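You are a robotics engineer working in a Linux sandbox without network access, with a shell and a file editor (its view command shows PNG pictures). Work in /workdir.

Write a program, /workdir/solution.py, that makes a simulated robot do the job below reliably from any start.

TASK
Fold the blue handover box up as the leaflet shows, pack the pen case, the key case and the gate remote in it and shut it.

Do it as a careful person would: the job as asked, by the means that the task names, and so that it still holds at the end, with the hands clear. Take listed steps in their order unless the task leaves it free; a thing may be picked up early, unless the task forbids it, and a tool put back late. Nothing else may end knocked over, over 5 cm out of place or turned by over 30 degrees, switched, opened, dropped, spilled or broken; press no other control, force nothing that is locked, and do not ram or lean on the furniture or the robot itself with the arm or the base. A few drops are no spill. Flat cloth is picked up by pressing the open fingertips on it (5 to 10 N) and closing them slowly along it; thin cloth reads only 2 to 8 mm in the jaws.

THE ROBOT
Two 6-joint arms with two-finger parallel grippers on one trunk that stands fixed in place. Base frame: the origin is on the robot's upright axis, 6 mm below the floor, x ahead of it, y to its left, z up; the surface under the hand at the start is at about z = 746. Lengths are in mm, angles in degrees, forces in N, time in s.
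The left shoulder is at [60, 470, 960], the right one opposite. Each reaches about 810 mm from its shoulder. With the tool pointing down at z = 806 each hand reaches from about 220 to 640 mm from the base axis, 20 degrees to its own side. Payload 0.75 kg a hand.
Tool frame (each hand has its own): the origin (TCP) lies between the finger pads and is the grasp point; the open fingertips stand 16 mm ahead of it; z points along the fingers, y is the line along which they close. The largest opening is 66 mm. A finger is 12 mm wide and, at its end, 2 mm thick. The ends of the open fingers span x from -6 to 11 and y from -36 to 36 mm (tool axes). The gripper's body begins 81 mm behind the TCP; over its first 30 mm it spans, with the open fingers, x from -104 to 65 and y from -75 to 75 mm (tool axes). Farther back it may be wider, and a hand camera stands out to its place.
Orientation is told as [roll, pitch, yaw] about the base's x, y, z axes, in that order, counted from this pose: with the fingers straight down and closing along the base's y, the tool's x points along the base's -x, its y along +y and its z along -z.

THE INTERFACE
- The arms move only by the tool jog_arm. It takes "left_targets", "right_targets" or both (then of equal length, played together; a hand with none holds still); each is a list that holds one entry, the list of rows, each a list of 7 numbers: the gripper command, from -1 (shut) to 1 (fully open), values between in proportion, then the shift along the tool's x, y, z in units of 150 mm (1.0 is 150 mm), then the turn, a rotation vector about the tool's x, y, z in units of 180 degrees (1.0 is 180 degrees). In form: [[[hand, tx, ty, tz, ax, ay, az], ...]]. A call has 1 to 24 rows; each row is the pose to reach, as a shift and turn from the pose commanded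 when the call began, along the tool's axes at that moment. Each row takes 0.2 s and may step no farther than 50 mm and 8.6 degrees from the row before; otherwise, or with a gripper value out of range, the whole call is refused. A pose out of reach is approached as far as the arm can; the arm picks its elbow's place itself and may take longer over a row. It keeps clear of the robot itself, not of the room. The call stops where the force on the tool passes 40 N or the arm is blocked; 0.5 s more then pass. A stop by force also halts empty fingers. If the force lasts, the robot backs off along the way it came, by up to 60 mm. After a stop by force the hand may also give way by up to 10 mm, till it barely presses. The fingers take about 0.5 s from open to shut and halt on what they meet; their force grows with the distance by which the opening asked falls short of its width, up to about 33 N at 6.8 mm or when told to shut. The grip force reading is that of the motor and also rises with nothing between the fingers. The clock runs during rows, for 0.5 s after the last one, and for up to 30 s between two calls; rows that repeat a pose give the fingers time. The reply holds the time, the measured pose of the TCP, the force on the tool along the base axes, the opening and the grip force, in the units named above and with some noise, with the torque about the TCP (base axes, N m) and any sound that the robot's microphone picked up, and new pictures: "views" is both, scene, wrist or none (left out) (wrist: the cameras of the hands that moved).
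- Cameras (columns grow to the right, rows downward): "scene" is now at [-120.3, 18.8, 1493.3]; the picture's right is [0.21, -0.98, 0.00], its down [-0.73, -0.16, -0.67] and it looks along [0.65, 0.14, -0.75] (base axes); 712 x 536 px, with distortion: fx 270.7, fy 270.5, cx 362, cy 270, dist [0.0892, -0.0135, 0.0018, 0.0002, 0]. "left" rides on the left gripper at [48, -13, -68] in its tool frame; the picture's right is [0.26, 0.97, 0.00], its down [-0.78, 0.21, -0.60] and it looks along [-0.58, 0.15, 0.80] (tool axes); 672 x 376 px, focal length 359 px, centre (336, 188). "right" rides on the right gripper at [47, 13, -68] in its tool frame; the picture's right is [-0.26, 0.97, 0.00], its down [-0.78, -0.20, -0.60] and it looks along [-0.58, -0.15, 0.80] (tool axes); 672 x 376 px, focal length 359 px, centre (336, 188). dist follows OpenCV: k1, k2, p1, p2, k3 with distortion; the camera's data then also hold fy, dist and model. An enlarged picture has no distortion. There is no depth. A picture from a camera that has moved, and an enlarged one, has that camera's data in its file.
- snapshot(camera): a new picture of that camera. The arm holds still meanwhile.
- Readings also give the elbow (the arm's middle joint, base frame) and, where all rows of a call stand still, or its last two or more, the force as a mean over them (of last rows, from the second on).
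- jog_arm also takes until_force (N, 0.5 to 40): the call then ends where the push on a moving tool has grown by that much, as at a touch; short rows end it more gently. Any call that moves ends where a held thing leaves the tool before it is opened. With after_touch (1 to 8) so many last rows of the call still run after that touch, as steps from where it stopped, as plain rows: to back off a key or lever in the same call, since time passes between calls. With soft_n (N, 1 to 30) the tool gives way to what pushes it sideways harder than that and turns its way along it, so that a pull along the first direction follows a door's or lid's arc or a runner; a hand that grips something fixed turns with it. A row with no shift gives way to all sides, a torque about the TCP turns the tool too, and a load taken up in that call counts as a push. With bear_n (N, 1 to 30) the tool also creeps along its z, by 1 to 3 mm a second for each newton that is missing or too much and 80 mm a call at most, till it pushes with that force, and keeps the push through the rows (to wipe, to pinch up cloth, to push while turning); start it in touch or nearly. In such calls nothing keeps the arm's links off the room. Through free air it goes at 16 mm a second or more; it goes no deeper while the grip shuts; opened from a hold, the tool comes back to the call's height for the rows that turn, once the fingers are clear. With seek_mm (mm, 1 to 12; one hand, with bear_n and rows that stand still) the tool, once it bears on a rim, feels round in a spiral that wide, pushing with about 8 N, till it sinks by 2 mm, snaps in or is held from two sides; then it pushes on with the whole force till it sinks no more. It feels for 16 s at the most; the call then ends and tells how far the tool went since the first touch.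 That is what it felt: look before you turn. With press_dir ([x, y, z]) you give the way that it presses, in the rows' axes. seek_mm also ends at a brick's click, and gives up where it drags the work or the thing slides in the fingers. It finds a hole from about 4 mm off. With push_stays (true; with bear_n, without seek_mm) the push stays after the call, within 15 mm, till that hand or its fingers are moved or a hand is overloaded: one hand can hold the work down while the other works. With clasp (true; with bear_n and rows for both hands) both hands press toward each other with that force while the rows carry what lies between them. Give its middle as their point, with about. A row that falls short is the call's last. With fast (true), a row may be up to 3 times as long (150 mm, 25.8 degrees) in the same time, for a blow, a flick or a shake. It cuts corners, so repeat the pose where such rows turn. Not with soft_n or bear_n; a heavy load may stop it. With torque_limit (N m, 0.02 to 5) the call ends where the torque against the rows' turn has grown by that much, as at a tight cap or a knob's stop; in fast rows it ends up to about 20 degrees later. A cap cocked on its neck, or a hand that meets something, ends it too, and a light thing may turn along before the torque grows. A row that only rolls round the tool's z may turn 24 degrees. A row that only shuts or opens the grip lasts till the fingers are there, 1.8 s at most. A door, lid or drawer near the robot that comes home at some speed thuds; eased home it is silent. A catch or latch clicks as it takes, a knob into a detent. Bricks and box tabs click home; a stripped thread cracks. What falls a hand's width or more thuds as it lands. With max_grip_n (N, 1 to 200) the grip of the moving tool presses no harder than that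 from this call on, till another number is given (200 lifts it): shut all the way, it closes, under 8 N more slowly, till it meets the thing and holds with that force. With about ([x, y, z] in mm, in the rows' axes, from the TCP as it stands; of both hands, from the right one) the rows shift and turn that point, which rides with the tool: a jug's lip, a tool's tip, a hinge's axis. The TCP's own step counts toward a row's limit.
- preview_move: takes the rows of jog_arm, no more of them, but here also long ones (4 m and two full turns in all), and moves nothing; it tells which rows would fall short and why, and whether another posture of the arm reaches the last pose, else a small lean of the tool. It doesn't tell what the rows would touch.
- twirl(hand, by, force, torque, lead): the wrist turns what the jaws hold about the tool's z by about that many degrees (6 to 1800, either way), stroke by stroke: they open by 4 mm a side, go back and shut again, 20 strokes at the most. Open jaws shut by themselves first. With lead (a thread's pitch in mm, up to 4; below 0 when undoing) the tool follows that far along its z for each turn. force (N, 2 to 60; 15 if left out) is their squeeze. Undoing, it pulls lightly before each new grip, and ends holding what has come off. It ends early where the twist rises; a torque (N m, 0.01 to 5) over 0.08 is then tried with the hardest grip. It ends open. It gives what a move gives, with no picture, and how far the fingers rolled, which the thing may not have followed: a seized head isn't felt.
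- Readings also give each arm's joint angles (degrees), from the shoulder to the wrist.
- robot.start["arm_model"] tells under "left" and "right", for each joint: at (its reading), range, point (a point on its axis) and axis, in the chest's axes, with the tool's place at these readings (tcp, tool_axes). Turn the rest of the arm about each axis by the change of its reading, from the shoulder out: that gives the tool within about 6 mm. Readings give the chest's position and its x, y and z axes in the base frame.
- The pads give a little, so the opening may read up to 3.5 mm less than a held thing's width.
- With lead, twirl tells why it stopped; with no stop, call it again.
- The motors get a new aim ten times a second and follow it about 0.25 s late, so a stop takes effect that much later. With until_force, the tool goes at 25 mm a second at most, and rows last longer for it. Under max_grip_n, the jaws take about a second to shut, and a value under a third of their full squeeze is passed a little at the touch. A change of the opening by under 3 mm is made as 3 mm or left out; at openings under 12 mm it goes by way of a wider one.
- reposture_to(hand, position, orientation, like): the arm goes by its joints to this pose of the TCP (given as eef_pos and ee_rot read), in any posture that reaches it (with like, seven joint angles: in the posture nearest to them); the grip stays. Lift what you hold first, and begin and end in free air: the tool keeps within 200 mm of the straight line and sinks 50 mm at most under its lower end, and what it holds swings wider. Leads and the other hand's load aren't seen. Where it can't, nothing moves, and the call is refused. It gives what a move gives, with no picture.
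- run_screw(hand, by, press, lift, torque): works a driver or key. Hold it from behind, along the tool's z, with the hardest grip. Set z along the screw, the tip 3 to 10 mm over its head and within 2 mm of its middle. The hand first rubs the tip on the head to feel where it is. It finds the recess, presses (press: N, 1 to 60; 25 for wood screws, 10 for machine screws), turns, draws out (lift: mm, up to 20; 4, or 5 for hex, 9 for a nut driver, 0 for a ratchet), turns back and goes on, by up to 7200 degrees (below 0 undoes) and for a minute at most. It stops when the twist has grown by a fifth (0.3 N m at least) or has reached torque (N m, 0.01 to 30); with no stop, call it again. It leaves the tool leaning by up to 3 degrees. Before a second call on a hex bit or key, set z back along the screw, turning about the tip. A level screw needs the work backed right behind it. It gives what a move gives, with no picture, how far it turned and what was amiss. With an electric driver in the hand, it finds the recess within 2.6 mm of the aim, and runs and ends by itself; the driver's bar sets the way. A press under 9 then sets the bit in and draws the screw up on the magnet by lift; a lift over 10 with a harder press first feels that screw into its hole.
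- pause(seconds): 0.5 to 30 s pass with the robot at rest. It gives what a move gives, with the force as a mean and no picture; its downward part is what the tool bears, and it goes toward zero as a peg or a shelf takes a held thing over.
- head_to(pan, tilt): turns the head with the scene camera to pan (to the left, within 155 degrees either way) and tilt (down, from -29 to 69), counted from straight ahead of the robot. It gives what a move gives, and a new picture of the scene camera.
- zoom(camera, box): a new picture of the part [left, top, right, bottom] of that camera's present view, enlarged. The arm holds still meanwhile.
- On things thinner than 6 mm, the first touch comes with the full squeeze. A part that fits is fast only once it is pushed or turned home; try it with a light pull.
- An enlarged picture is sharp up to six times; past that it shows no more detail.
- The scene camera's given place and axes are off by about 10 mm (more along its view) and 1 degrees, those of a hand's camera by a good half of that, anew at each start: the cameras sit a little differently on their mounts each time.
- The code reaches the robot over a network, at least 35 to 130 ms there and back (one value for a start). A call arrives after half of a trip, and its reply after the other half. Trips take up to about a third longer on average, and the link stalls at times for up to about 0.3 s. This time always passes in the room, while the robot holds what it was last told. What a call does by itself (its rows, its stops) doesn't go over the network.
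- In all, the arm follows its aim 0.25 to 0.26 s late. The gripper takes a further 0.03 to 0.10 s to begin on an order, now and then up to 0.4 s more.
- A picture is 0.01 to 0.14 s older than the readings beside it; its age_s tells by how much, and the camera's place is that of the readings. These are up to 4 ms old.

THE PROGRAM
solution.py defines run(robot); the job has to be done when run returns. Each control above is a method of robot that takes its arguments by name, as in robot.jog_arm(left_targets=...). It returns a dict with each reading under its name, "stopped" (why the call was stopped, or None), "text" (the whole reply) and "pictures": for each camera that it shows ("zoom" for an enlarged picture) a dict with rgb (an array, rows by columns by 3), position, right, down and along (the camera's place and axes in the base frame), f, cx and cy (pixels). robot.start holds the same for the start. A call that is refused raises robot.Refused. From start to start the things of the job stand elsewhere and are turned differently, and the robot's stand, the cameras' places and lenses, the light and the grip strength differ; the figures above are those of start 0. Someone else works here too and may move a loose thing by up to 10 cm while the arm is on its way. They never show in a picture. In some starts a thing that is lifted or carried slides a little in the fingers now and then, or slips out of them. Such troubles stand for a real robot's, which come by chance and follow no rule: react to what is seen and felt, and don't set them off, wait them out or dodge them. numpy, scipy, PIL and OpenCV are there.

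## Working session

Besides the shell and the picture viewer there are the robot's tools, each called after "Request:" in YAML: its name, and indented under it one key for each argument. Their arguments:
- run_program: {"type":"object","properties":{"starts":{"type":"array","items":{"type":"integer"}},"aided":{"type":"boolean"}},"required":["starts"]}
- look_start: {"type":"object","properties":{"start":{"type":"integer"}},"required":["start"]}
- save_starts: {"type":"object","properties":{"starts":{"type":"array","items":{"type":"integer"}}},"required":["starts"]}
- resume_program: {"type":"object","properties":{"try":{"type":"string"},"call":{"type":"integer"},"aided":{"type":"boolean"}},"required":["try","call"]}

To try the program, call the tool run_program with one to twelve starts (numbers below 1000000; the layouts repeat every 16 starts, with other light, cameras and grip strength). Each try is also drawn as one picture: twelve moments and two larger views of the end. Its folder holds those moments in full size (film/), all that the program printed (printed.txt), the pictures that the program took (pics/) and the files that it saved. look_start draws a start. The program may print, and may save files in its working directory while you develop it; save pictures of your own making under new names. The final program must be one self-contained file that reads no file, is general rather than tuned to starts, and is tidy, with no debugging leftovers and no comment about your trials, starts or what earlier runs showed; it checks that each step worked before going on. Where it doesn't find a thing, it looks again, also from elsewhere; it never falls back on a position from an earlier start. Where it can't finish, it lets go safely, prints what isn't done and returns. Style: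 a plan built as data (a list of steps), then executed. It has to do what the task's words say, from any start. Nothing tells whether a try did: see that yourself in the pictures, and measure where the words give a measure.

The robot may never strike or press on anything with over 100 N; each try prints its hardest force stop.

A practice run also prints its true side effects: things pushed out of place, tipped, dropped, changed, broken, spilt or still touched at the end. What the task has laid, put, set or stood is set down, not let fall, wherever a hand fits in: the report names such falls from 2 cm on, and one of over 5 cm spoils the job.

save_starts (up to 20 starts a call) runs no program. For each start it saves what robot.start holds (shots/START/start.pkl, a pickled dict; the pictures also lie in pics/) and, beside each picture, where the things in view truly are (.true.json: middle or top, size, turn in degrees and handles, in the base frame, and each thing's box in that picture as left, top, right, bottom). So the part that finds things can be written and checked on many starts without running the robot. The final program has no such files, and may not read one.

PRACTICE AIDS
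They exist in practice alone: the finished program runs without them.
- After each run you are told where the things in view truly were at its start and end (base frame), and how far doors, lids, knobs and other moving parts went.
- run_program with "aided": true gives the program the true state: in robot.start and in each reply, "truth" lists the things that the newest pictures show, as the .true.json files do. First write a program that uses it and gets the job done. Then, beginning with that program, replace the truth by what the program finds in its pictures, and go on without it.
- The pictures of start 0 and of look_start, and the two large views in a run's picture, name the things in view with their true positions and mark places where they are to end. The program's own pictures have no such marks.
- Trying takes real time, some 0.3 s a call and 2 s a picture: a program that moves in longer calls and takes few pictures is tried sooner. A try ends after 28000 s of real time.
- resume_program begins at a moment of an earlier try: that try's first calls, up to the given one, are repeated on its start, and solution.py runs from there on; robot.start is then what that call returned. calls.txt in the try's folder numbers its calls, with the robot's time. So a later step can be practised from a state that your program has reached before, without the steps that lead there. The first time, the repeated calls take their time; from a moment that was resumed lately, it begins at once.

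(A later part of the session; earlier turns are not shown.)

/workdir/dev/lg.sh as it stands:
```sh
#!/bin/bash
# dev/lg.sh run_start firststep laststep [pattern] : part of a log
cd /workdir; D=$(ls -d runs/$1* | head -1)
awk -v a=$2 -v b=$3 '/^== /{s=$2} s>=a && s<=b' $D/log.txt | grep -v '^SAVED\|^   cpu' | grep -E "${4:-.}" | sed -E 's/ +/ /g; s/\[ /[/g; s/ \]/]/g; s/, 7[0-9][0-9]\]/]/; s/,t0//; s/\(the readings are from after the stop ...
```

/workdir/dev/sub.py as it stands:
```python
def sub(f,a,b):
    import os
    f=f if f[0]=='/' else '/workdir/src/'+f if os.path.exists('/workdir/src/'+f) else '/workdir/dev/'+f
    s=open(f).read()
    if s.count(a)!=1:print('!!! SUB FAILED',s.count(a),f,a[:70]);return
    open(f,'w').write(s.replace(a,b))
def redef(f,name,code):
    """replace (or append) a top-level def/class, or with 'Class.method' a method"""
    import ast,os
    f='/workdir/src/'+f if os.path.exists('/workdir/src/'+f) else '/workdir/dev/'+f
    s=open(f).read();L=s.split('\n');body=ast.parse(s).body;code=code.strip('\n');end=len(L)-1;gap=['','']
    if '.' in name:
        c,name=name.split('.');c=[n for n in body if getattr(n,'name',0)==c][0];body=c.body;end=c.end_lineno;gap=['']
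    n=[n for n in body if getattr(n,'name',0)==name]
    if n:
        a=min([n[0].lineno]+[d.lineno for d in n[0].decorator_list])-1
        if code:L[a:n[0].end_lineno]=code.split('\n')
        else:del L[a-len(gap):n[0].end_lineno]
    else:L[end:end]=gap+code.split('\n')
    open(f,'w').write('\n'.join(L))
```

View /workdir/pics/m2.png

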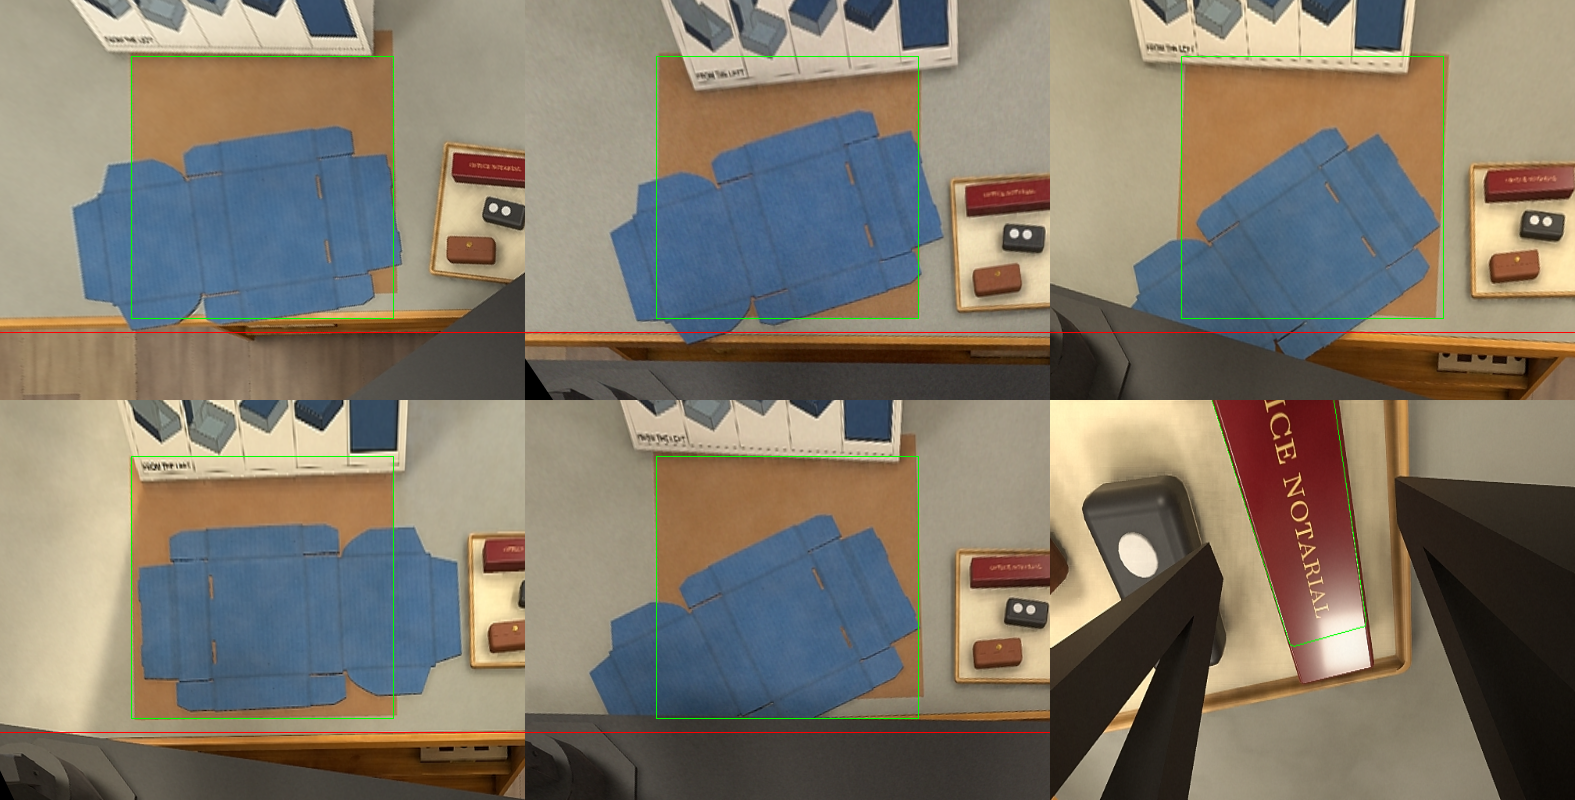

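```bash
cd /workdir && for s in 2 7 10 14; do echo "#### $s"; BOX=1 dev/lg.sh 088_start$s 4 24 | grep -B4 "arm was stopped" | cut -c1-230; done; for s in 1 2 5 6 7 8 10 14; do echo -n "$s: "; grep SAVED runs/088_start$s/log.txt | awk '{printf "%s:%s ",$2,$5}'; echo; done
```

```text
#### 2
 transfer 27 1 0.9 right 0
[567] sight pen case right 0.96 [404.2 -164.2 752.7] 85 inbox [47.2 -224.] true (array([408., -152., 767.]), -94.0)
[569] picked tip [47.8 -220.9 10.6] F [-2.5 -0.6 1.7] w 34.4 18.5 box[339, 51],8 
 TXT 576 right hand out of reach, approached as far as the arm can: row 10 (row 10: the arm would meet the robot's body; short by 6.0 mm and 1.0 degrees)
While trying to pack the pen case: the right arm was stopped
#### 7
[104] look 465/473 [406. 125.] -3 
 stroke left 0 1 0 0.3
[108] pressed -0.1 tip [-88.6 0.1 1.4] F [1.5 -1.7 17.6] w 54.0 0.5 box[400, 112],-3 L=31.2
 dip -0.0 0.0 TXT 110 stopped in row 3 (left hand): the force on the tool passed its limit at 40 N 
While trying to raise the box's left side: the left arm was stopped
#### 10
 stroke left 0 1 0 0.0
[144] pressed -2.4 tip [-88.7 -0. 2.] F [0.3 -2.2 15.8] w 63.7 0.8 box[421, 225],47 
 dip -2.2 -2.7 dip -2.2 -3.0[147] pinched -2.3 tip [-89.1 0.5 1.8] F [1.3 -5. 20.8] w 55.8 12.7 box[420, 225],47 
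 TXT 148 stopped in row 17 (left hand): the force on the tool passed its limit at 40 N 
While trying to raise the box's left side: the left arm was stopped
--
[339] look 548/561 [441. 218.] 57 R=-1.3(0.1)
 stroke left 0 -1 0 0.0
[344] pressed -2.0 tip [88.9 3.1 1.3] F [-2.2 6.2 26.3] w 64.4 1.6 box[428, 229],57 
 dip -1.7 -3.3 dip -2.0 -3.7 TXT 347 stopped in row 2 (left hand): the force on the tool passed its limit at 40 N 
While trying to raise the box's right side: the left arm was stopped
#### 14
 stroke left 0 1 0 0.5
[95] pressed -0.2 tip [-88. 0.3 1.8] F [0. 1.1 21.6] w 62.8 0.0 box[452, 180],-36 L=7.3
 dip -0.1 0.1[97] pinched 0.4 tip [-90.7 0.4 1.5] F [-3.4 0.3 26.8] w 56.6 15.7 box[450, 182],-36 
 TXT 98 stopped in row 12 (left hand): the force on the tool passed its limit at 40 N 
While trying to raise the box's left side: the left arm was stopped
1: 0:9 1:10 2:28 3:47 4:111 5:141 6:206 7:224 8:261 9:294 
2: 0:9 1:10 2:28 3:47 4:102 5:125 6:223 7:238 8:270 9:302 10:341 11:369 12:379 13:400 14:429 15:468 16:469 17:472 18:498 19:512 20:525 21:544 22:604 23:622 24:639 25:645 
5: 0:10 1:11 2:24 3:43 4:112 5:136 6:197 7:216 8:257 9:277 10:319 11:347 12:357 13:381 14:411 15:475 16:476 17:479 18:507 19:521 20:533 21:551 22:599 23:617 24:640 25:646 
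6: 0:9 1:10 2:28 3:47 4:104 5:129 6:255 7:277 8:310 9:350 10:383 11:410 12:420 13:449 14:479 
7: 0:10 1:11 2:29 3:46 4:128 5:154 6:215 7:230 8:271 9:320 10:361 11:389 12:399 13:422 14:447 15:486 16:487 17:490 18:521 19:535 20:548 21:566 
8: 0:9 1:10 2:28 3:47 4:109 5:126 6:188 7:206 8:239 9:258 10:299 11:320 12:330 13:355 14:384 15:434 16:435 17:436 18:468 19:484 20:499 21:517 22:560 23:582 24:602 25:608 
10: 0:9 1:10 2:26 3:46 4:242 5:257 6:452 7:474 8:504 9:547 10:594 11:628 12:638 13:662 14:693 15:742 16:743 17:748 18:774 19:791 20:806 21:824 22:870 23:891 24:913 25:919 26:982 
14: 0:10 1:11 2:29 3:48 4:128 5:155 6:226 7:257 8:294 9:334 10:388 11:415 12:425 13:450 14:475 15:515 16:516 17:519 18:543 19:560 20:580 21:601 22:643 23:665 24:698 25:704 
```

```bash
cd /workdir && wc -l src/*.py && cat dev/ed.sh dev/mk.sh dev/lg.sh dev/dry.sh
```

```text
  132 src/a_geom.py
  334 src/b_arm.py
  151 src/c_box.py
  275 src/d_vision.py
  223 src/e_cell.py
  261 src/f_stroke.py
  346 src/g_fold.py
  261 src/h_pack.py
   73 src/i_run.py
 2056 total
#!/bin/bash
cd /workdir; cat > /tmp/ed.py; python3 -c "exec(open('dev/sub.py').read());exec(open('/tmp/ed.py').read())"
#!/bin/bash
# dev/mk.sh < experiment  : solution.py = src + dbg + experiment
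cd /workdir; cat > dev/exp.py; cat src/*.py dev/dbg.py dev/exp.py > solution.py; python3 -m py_compile solution.py
#!/bin/bash
# dev/lg.sh run_start firststep laststep [pattern] : part of a log
cd /workdir; D=$(ls -d runs/$1* | head -1)
awk -v a=$2 -v b=$3 '/^== /{s=$2} s>=a && s<=b' $D/log.txt | grep -v '^SAVED\|^   cpu' | grep -E "${4:-.}" | sed -E 's/ +/ /g; s/\[ /[/g; s/ \]/]/g; s/, 7[0-9][0-9]\]/]/; s/,t0//; s/\(the readings are from after the stop\)//; s/; the commanded pose is now the measured one//' | sed -E "s/ [0-9]+s\]/]/; s/box\[[^]]*\],-?[0-9]+ /${BOX:+&}/" | cut -c1-190
export OMP_NUM_THREADS=1; cd /workdir; (python3 dev/dry.py $1 > /tmp/d1.txt 2>&1 &  python3 dev/dry.py $2 > /tmp/d2.txt 2>&1; wait); cat /tmp/d1.txt /tmp/d2.txt | sed -E 's/plan [012]\.[0-9] \[[^]]*\] -?[0-9]+ \[[^]]*\];? ?//g; s/transfer -?[0-9]+ -?1 [012]\.[0-9]* right 0//' | sed -E "s#dip -?[0-9.]+ -?[0-9.]+ *##g; s#stroke left 0 -?1 0 0\.[0-9];? ?##g; s#ear plan[^;]*;?##g" | grep -vE '^[0-9]+ [a-z_]+ [0-9]+s *$' | cut -c1-220
```

```bash
cd /workdir && cat src/a_geom.py src/b_arm.py
```

```text
import itertools
import re

import cv2
import numpy as np
from scipy.ndimage import binary_fill_holes, grey_erosion
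from scipy.optimize import least_squares
from scipy.spatial import ConvexHull
from scipy.spatial.transform import Rotation

# ---------------------------------------------------------------- poses

X, Y, Z = np.eye(3)
TOOL_DOWN = np.diag([-1.0, 1.0, -1.0])


def vec(*values):
    return np.array(values, float)


def norm(v):
    return float(np.linalg.norm(v))


def unit(v):
    v = np.asarray(v, float)
    return v / (np.linalg.norm(v, axis=-1, keepdims=True) + 1e-12)


def sin(degrees):
    return np.sin(np.radians(degrees))


def cos(degrees):
    return np.cos(np.radians(degrees))


def wrap(degrees, period=360.0):
    return (degrees + period / 2) % period - period / 2


def heading(v):
    return float(np.degrees(np.arctan2(v[1], v[0])))


def spin(rotvec):
    """Rotation matrix of a rotation vector in degrees."""
    return cv2.Rodrigues(np.radians(np.asarray(rotvec, float)))[0]


def rotvec_of(R):
    return Rotation.from_matrix(R[:3, :3]).as_rotvec(degrees=True)


def pose(R=np.eye(3), p=(0, 0, 0)):
    T = np.eye(4)
    T[:3, :3], T[:3, 3] = R, p
    return T


def shift(p):
    return pose(p=p)


def inverse(T):
    return pose(T[:3, :3].T, -T[:3, :3].T @ T[:3, 3])


def apply(T, points):
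    """Points moved by a pose, or by each of a stack of poses."""
    if T.ndim > 2:
        return points @ T[..., :3, :3].swapaxes(-1, -2) + T[..., None, :3, 3]
    return np.asarray(points, float) @ T[:3, :3].T + T[:3, 3]


def about(point, axis, degrees):
    """Turn about the line through point along axis."""
    R = spin(np.asarray(axis, float) * degrees)
    return pose(R, point - R @ point)


def small_pose(v):
    """Pose from a shift in mm and a rotation vector in degrees."""
    return pose(spin(v[3:]), v[:3])


def pose_vector(T):
    return np.concatenate([T[:3, 3], rotvec_of(T)])


def blend(A, B, share):
    return A @ small_pose(pose_vector(inverse(A) @ B) * share)


def tool_axes(along, closing):
    """Tool orientation with the fingers along one direction and the jaws closing along another."""
    z = unit(along)
    y = unit(closing - z * np.dot(closing, z))
    return np.stack([np.cross(y, z), y, z], axis=1)


def squared(axes):
    """The rotation matrix nearest to rounded axes."""
    u, _, v = np.linalg.svd(axes)
    return u @ v


def sections(*slices):
    """Corners of a convex solid that is given as slices of (z, x range, y range)."""
    return np.array([(x, y, z) for z, xs, ys in slices for x in xs for y in ys], float)


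def block(xs, ys, zs):
    return sections(*[(z, xs, ys) for z in zs])


def rounded(corners, radius):
    """Points on the solid grown by radius."""
    return (np.asarray(corners)[:, None] + radius * unit(block(*[(-1, 0, 1)] * 3))).reshape(-1, 3)


def planes_of(corners):
    return np.unique(ConvexHull(corners).equations.round(4), axis=0)


def outside(planes, points):
    """About how far each point lies outside the convex solid with these faces."""
    return np.tensordot(planes, np.insert(points, 3, 1, axis=-1), (1, -1)).max(0)


def level(T):
    return pose(spin(Z * heading(T[:3, 0])), T[:3, 3])


# ---------------------------------------------------------------- arms

class Trouble(Exception):
    """A step did not work."""


OPEN = 66.0
TIP = vec(4.7, 0.0, 16.0)
JOINT_LOW = vec(-170, -100, 24, -170, 12, -170)
JOINT_HIGH = vec(170, 67, 170, 170, 122, 170)
# A joint rests short of its command by these weights of [weight, way, way * |load|], in degrees.
LAG_GUESS = np.array([[0, 0.15, 0], [-0.155, 0.25, 0.08], [-0.13, 0.15, 0.13],
                      [-0.3, 0.15, 0], [-0.3, 0.25, 0], [0, 0.2, 0]])
LAG_DOUBT = np.array([[0.01, 0.03, 0.01], [0.04, 0.1, 0.03], [0.05, 0.1, 0.04],
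                      [0.2, 0.04, 0.05], [0.2, 0.04, 0.05], [0.01, 0.04, 0.01]])
# Degrees by which each joint gives under one newton metre.
GIVE = vec(0.95, 0.216, 0.22, 3.0, 0.7, 3.0)
# The robot stops at a force reading of 40 N, which includes the joints' friction.
FORCE_CEILING = 32.0


def fingertip(finger, opening):
    """End of one finger's pad (finger is +1 or -1, or 0 for the middle) in the tool frame."""
    return TIP + Y * finger * opening / 2


def tool_at(point, R, finger=0, opening=0.0):
    """Tool pose with orientation R that puts a fingertip at point."""
    return pose(R, point - R @ fingertip(finger, opening))


# A finger, with y counted from its pad; then the rail, the body and the cameras of a hand.
FINGER = sections((16, (-0.25, 9.73), (0.03, 1.72)), (-16, (-11.58, 16.12), (3.07, 15.6)),
                  (-46, (-23, 23), (6, 23)), (-72, (-23, 23), (8.5, 26)))
BODY = [sections((-72, (-22, 22), (-75, 75)), (-100, (-22, 22), (-75, 75))),
        sections((-90, (-40, 40), (-40, 40)), (-230, (-40, 40), (-40, 40))),
        sections((-100, (-106, -30), (-23, 23)), (-145, (-106, -30), (-23, 23))),
        sections((-64, (40, 69), (-26, 0)), (-92, (40, 69), (-26, 0)))]
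FINGER_PLANES, BODY_PLANES = planes_of(FINGER), [planes_of(part) for part in BODY]


class Goal:
    """A tool pose and opening, and the force that one of the fingertips is to exert there."""

    def __init__(self, T, opening, force=(0, 0, 0), finger=0):
        self.T, self.opening = T, opening
        self.wrench = np.concatenate([force, np.cross(T[:3, :3] @ fingertip(finger, opening), force)])


class Arm:
    """One arm: its kinematics, the errors of its readings, and the lag of its soft joints."""

    def __init__(self, robot, side):
        self.robot, self.side, self.partner = robot, side, None
        model = robot.start["arm_model"][side]
        points = np.array(model["point"]) + robot.start["chest position"]
        self.shoulder = points[1]
        upper = points[3] - points[1]
        self.upper = norm(upper)
        self.crook = heading(vec(upper[2], upper @ unit(np.cross(model["axis"][1], Z)))) - model["at"][1]
        self.fore = norm(points[5] - points[3])
        self.hand = norm(np.subtract(model["tcp"], model["point"][5]))
        self.offsets, self.base = np.zeros(6), np.zeros(3)
        self.reply = robot.start
        self.command = pose(squared(np.transpose(model["tool_axes"])), np.add(model["tcp"], robot.start["chest position"]))
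        self.mount = inverse(self.command) @ camera_pose(robot.start["pictures"][side])
        self.signs = np.sign((self.links(self.angles(self.command))[1] * np.delete(model["axis"], 2, axis=0)).sum(1))
        self.aim = self.joints()
        self.way, self.lead, self.trim, self.wrench = np.zeros((4, 6))
        self.grip, self.astray, self.clicks = OPEN, True, 0
        self.lag = LAG_GUESS.copy()
        self.lag_cov = np.array([np.diag(d ** 2) for d in LAG_DOUBT])

    def links(self, q):
        """Points and axes of the joints, and the tool pose, as the motors reckon them."""
        turn = spin(Z * q[0])
        elbow = self.shoulder + turn @ spin(Y * (q[1] + self.crook)) @ Z * self.upper
        fore = turn @ spin(Y * (q[1] + q[2])) @ spin(Z * q[3])
        wrist = elbow + fore[:, 2] * self.fore
        R = fore @ spin(Y * q[4]) @ spin(Z * q[5])
        points = np.array([self.shoulder, self.shoulder, elbow, wrist, wrist, wrist])
        axes = np.array([Z, turn[:, 1], turn[:, 1], fore[:, 2], fore[:, 1], R[:, 2]])
        return points, axes, pose(R, wrist + R[:, 2] * self.hand)

    def angles(self, T):
        """Inverse of links, for a pose or a stack of poses."""
        reach = T[..., :3, 3] - T[..., :3, 2] * self.hand - self.shoulder
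        waist, out, up = np.arctan2(reach[..., 1], reach[..., 0]), np.hypot(reach[..., 0], reach[..., 1]), reach[..., 2]
        bend = np.arccos(np.clip((out ** 2 + up ** 2 - self.upper ** 2 - self.fore ** 2) / (2 * self.upper * self.fore), -1, 1))
        lean = np.arctan2(out, up) - np.arctan2(self.fore * np.sin(bend), self.upper + self.fore * np.cos(bend))
        xy = (T[..., 0, :3] + 1j * T[..., 1, :3]) * np.exp(-1j * waist)[..., None]
        zx = (T[..., 2, :3] + 1j * xy.real) * np.exp(-1j * (lean + bend))[..., None]
        x, y, z = zx.imag, xy.imag, zx.real
        wrist = np.arctan2(y[..., 2], x[..., 2]), np.arccos(np.clip(z[..., 2], -1, 1)), np.arctan2(z[..., 1], -z[..., 0])
        return np.degrees(np.stack([waist, lean, bend, *wrist], axis=-1)) + self.crook * vec(0, -1, 1, 0, 0, 0)

    def load(self, q):
        """Rough torque of the arm's own weight on each joint, in N m."""
        points, axes, T = self.links(q)
        weights = [(1, 7.8, 0.3 * points[1] + 0.7 * points[2]), (2, 7.2, 0.38 * points[2] + 0.62 * points[3]),
                   (5, 7.2, apply(T, (-8, 0, -108)))]
        torque = np.zeros(6)
        for last, newtons, centre in weights:
            torque[:last + 1] += (np.cross(centre - points, -Z * newtons) * axes).sum(1)[:last + 1] / 1000
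        return torque

    def joints(self):
        """The joint readings, made finer by the reading of the tool's place."""
        q = self.signs * np.delete(self.reply[self.side + "_joint angles"], 2)
        points, axes, T = self.links(q)
        J = np.radians(np.cross(axes, T[:3, 3] - points))
        return q + J @ np.linalg.solve(J.T @ J + 6 * np.eye(3), self.reply[self.side + "_eef_pos"] - T[:3, 3])

    def reposture(self, T):
        """Go to a pose by the joints; afterwards the commanded pose is known exactly."""
        turn = Rotation.from_matrix(T[:3, :3] @ TOOL_DOWN).as_euler("xyz", degrees=True)
        like = np.insert(self.signs * self.angles(T), 2, 0)
        self.hear(self.robot.reposture_to(hand=self.side, position=T[:3, 3].tolist(), orientation=turn.tolist(), like=like.tolist()))
        self.command, self.aim = T, self.joints()
        self.way, self.trim, self.wrench = np.zeros((3, 6))
        self.lead, self.astray = self.angles(T) - self.aim, False

    def true_pose(self, q):
        return shift(self.base) @ self.links(q + self.offsets)[2]

    def solve(self, T):
        return self.angles(shift(-self.base) @ T) - self.offsets

    def margin(self, T):
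        """Degrees by which the joints stay inside their range at this pose, or at each of a stack of poses."""
        q = self.solve(T)
        return np.minimum(q - JOINT_LOW, JOINT_HIGH - q).min(-1)

    def clearance(self, points, T, opening=None):
        """How far the hand stays from these points at this pose; without an opening, the fingers do not count."""
        local = apply(inverse(T), points) * (1, np.sign(self.shoulder[1]), 1)
        gaps = [outside(planes, local) for planes in BODY_PLANES]
        if opening is not None:
            gaps.append(outside(FINGER_PLANES, np.column_stack([local[:, 0], np.abs(local[:, 1]) - opening / 2, local[:, 2]])))
        return np.min(gaps, initial=99.0)

    def hand_parts(self, T, opening):
        """Corners of the convex parts of the hand at this pose, the two fingers first."""
        fingers = [(FINGER + Y * opening / 2) * (1, finger, 1) for finger in (1, -1)]
        return [apply(T, part * (1, np.sign(self.shoulder[1]), 1)) for part in fingers + BODY]

    def solids(self):
        """Corners of the convex parts of the hand and the arm as they stand."""
        joints = self.links(self.joints() + self.offsets)[0] + self.base
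        return self.hand_parts(self.tool, self.opening) + [rounded(joints[1:3], 42), rounded(joints[2:4], 42)]

    @property
    def tool(self):
        return self.true_pose(self.joints())

    @property
    def target(self):
        return self.true_pose(self.aim)

    @property
    def opening(self):
        return self.reply[self.side + "_opening"]

    @property
    def force(self):
        return np.array(self.reply[self.side + "_contact_force"])

    def tip(self, finger=0):
        return apply(self.tool, fingertip(finger, self.opening))

    def compliance(self, way):
        """Millimetres by which the tool gives in this direction under one newton."""
        points, axes, T = self.links(self.aim)
        return np.radians(GIVE) @ (np.cross(axes, T[:3, 3] - points) @ way) ** 2 / 1000

    def lag_terms(self, q, effort=0.0):
        weight = self.load(q)
        return np.stack([weight, self.way, self.way * np.abs(weight - effort)], axis=1)

    def learn_lag(self):
        """Refine the lag model from where a move through free air came to rest."""
        q = self.joints()
        terms, lags = self.lag_terms(q), self.angles(self.command) - q
        for j in np.flatnonzero(np.abs(self.way) > 0.99):
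            gain = self.lag_cov[j] @ terms[j] / (terms[j] @ self.lag_cov[j] @ terms[j] + 0.12 ** 2)
            self.lag[j] += gain * np.clip(lags[j] - self.lag[j] @ terms[j], -0.6, 0.6)
            self.lag_cov[j] -= np.outer(gain, terms[j] @ self.lag_cov[j])

    def steps_along(self, goals, pace, turn):
        """Joint angles, opening and wrench, row by row, along straight lines through goals."""
        steps, T, grip, wrench = [], self.target, self.grip, self.wrench
        for goal in goals:
            if self.margin(goal.T) < min(-5, self.margin(T) - 1):
                raise Trouble(f"the {self.side} arm cannot reach its next pose")
            move = pose_vector(inverse(T) @ goal.T)
            count = max(1, int(np.ceil(max(norm(move[:3]) / pace, norm(move[3:]) / turn))))
            for share in np.arange(1, count + 1) / count:
                steps.append((self.solve(blend(T, goal.T, share)), grip + (goal.opening - grip) * share,
                              wrench + (goal.wrench - wrench) * share))
            T, grip, wrench = goal.T, goal.opening, goal.wrench
        return steps

    def advance(self, step):
        """Move the commanded pose on by a row, ahead of the joints by their lag and give. Returns the lead still owed."""
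        q, self.grip, self.wrench = step
        self.way, self.aim = np.clip(self.way + (q - self.aim) / 0.08, -1, 1), q
        points, axes, T = self.links(q)
        levers = np.hstack([np.cross(axes, T[:3, 3] - points), axes]) / 1000
        effort = levers @ self.wrench
        lags = self.lag * self.lag_terms(q, effort)
        friction = lags[:, 1:].sum(1)
        felt = np.linalg.lstsq(levers, friction / GIVE, rcond=0.01)[0][:3]
        share = max([0.0] + [s for s in np.linspace(0, 1, 11) if norm(self.wrench[:3] + s * felt) < FORCE_CEILING])
        lead = lags[:, 0] + share * friction + GIVE * effort + self.trim
        self.lead = self.lead + (lead - self.lead) / max(1.0, np.abs(lead - self.lead).max() / 0.8)
        self.command = self.links(q + self.lead)[2]
        return np.abs(lead - self.lead).max()

    def recover(self):
        """After a stop, reckon the commanded pose from the force on the tool."""
        self.aim, self.astray = self.joints(), True
        self.way, self.trim, self.wrench = np.zeros((3, 6))
        points, axes, T = self.links(self.aim)
        effort = -np.cross(axes, T[:3, 3] - points) @ self.force / 1000 - axes @ self.reply[self.side + "_torque"]
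        self.lead = (self.lag[:, 0] * self.load(self.aim) + GIVE * effort) * (1, 1, 1, 0, 0, 0)
        self.command = self.links(self.aim + self.lead)[2]

    def resume(self):
        """Take up again the push that a stop of the other arm has cancelled."""
        step = self.aim, self.grip, self.wrench
        self.recover()
        if step[2].any():
            self.play([step] * 2)

    def hear(self, reply):
        self.reply = self.partner.reply = reply
        self.clicks += str(reply.get("heard")).count("click")

    def hold(self, seconds):
        self.hear(self.robot.pause(seconds=seconds))

    def play(self, steps, **options):
        """Run steps. A stop is trouble, unless something has merely left the jaws."""
        steps = list(steps)
        while steps:
            rows, sent, origin = [], [], inverse(self.command)
            length = 24 if len(steps) > 32 or len(steps) < 23 else len(steps) - 9
            while steps and len(rows) < length:
                sent.append(steps[0])
                if self.advance(steps[0]) < 0.01 or len(steps) > 1:
                    steps.pop(0)
                move = pose_vector(origin @ self.command)
                rows.append([float(np.clip(2 * self.grip / OPEN - 1, -1, 1)), *(move[:3] / 150).tolist(), *(move[3:] / 180).tolist()])
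            self.hear(self.robot.jog_arm(**{self.side + "_targets": [rows]}, **options))
            servo_log(self, options)  #DEV
            if self.reply["stopped"] or re.search("commanded pose|out of reach", self.reply["text"]):
                slip = re.search(r"row (\d+).*left the tool", self.reply["text"])
                self.recover()
                if not slip:
                    self.partner.recover()
                    raise Trouble(f"the {self.side} arm was stopped")
                self.partner.resume()
                steps = sent[min(int(slip[1]), len(sent)) - 1:] + steps

    def follow(self, goals, pace=8.0, turn=4.0, **options):
        self.play(self.steps_along(goals, pace, turn), **options)

    def move(self, T, opening=None, pace=8.0, turn=4.0, **options):
        self.follow([Goal(T, self.grip if opening is None else opening)], pace, turn, **options)

    def jaws(self, opening, rows=2, **options):
        self.play([(self.aim, opening, self.wrench)] * rows, **options)

    def raised(self, T, height):
        """The pose lifted till the whole hand is at this height or more, and eased where the arm cannot reach that."""
        q = self.solve(T)
        T = shift(Z * max(0.0, height - np.vstack(self.hand_parts(T, OPEN))[:, 2].min())) @ T
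        while self.solve(T)[2] < JOINT_LOW[2]:
            T = shift(-3 * unit((T[:3, 3] - T[:3, 2] * self.hand - self.shoulder) * (1, 1, 0))) @ T
        return self.true_pose(np.clip(q + wrap(self.solve(T) - q), JOINT_LOW - 2, JOINT_HIGH + 2))

    def route(self, goal, height, count):
        """Poses from above where the hand is to above goal, with the joints turning evenly."""
        ends = [self.solve(self.raised(T, height)) for T in (self.target, goal)]
        return [self.raised(self.true_pose(q), height) for q in np.linspace(*ends, count + 1)]

    def swing(self, goal, opening, height):
        """Go to goal through free air, with the whole hand at this height or more on the way."""
        if self.margin(goal) < -5:
            raise Trouble(f"the {self.side} arm cannot reach its next pose")
        self.trim, self.wrench = np.zeros((2, 6))
        if self.astray or np.abs(self.aim - self.joints()).max() > 40:
            self.move(self.raised(self.target, height + 10), pace=15)
            self.reposture(self.links(self.aim)[2])
        fine = self.route(goal, height, 20)
        moves = [pose_vector(inverse(a) @ b) for a, b in zip(fine, fine[1:])]
        count = 1 + int(20 * max(max(norm(m[:3]) / 36, norm(m[3:]) / 6.5) for m in moves))
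        steps = self.steps_along([Goal(fine[0], self.grip)], 25, 6)
        steps += [(self.solve(T), grip, self.wrench)
                  for T, grip in zip(self.route(goal, height, count), np.linspace(self.grip, opening, count + 1))][1:]
        count = 2 + int(norm(pose_vector(inverse(goal) @ fine[-1]) * (1, 1, 1, 5, 5, 5)) / 16)
        steps += [(self.solve(blend(fine[-1], goal, sin(90 * share))), opening, self.wrench) for share in np.arange(1, count + 1) / count]
        self.play(steps + steps[-1:])
        self.learn_lag()

    def ease(self, *shares):
        """Lessen the push without moving."""
        self.play([(self.aim, self.grip, self.wrench * share) for share in shares])

    def unload(self):
        """Take the push off the fingertips where they are, so that nothing jerks when they leave."""
        if self.wrench[2] < -18:
            self.ease(0.8, 0.65)
        here = self.tool
        self.follow([Goal(here, self.grip, Z * self.wrench[2] * share) for share in (0.8, 0.8, 0.3, 0.3, 0, 0)])

    def withdraw(self, distance, opening=None):
        """Draw the hand back along its fingers."""
        self.move(self.raised(self.target @ shift(-Z * distance), 0), opening, pace=12)

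    def settle(self, within=1.5, tries=4):
        """Lean on the command till the tool is within so many millimetres of its target."""
        for _ in range(tries):
            miss = pose_vector(inverse(self.target) @ self.tool)
            print('   settle', self.side, miss) if VERBOSE else 0  #DEV
            if norm(miss[:3]) < within and norm(miss[3:]) < within / 2:
                return
            short = self.aim - self.joints()
            against = short * self.way < -0.08
            self.way = np.where(against, np.sign(short) * 0.5, self.way)
            self.trim = self.trim + np.where(against, 0, np.clip(short, -2, 2))
            self.jaws(self.grip, rows=1)
```

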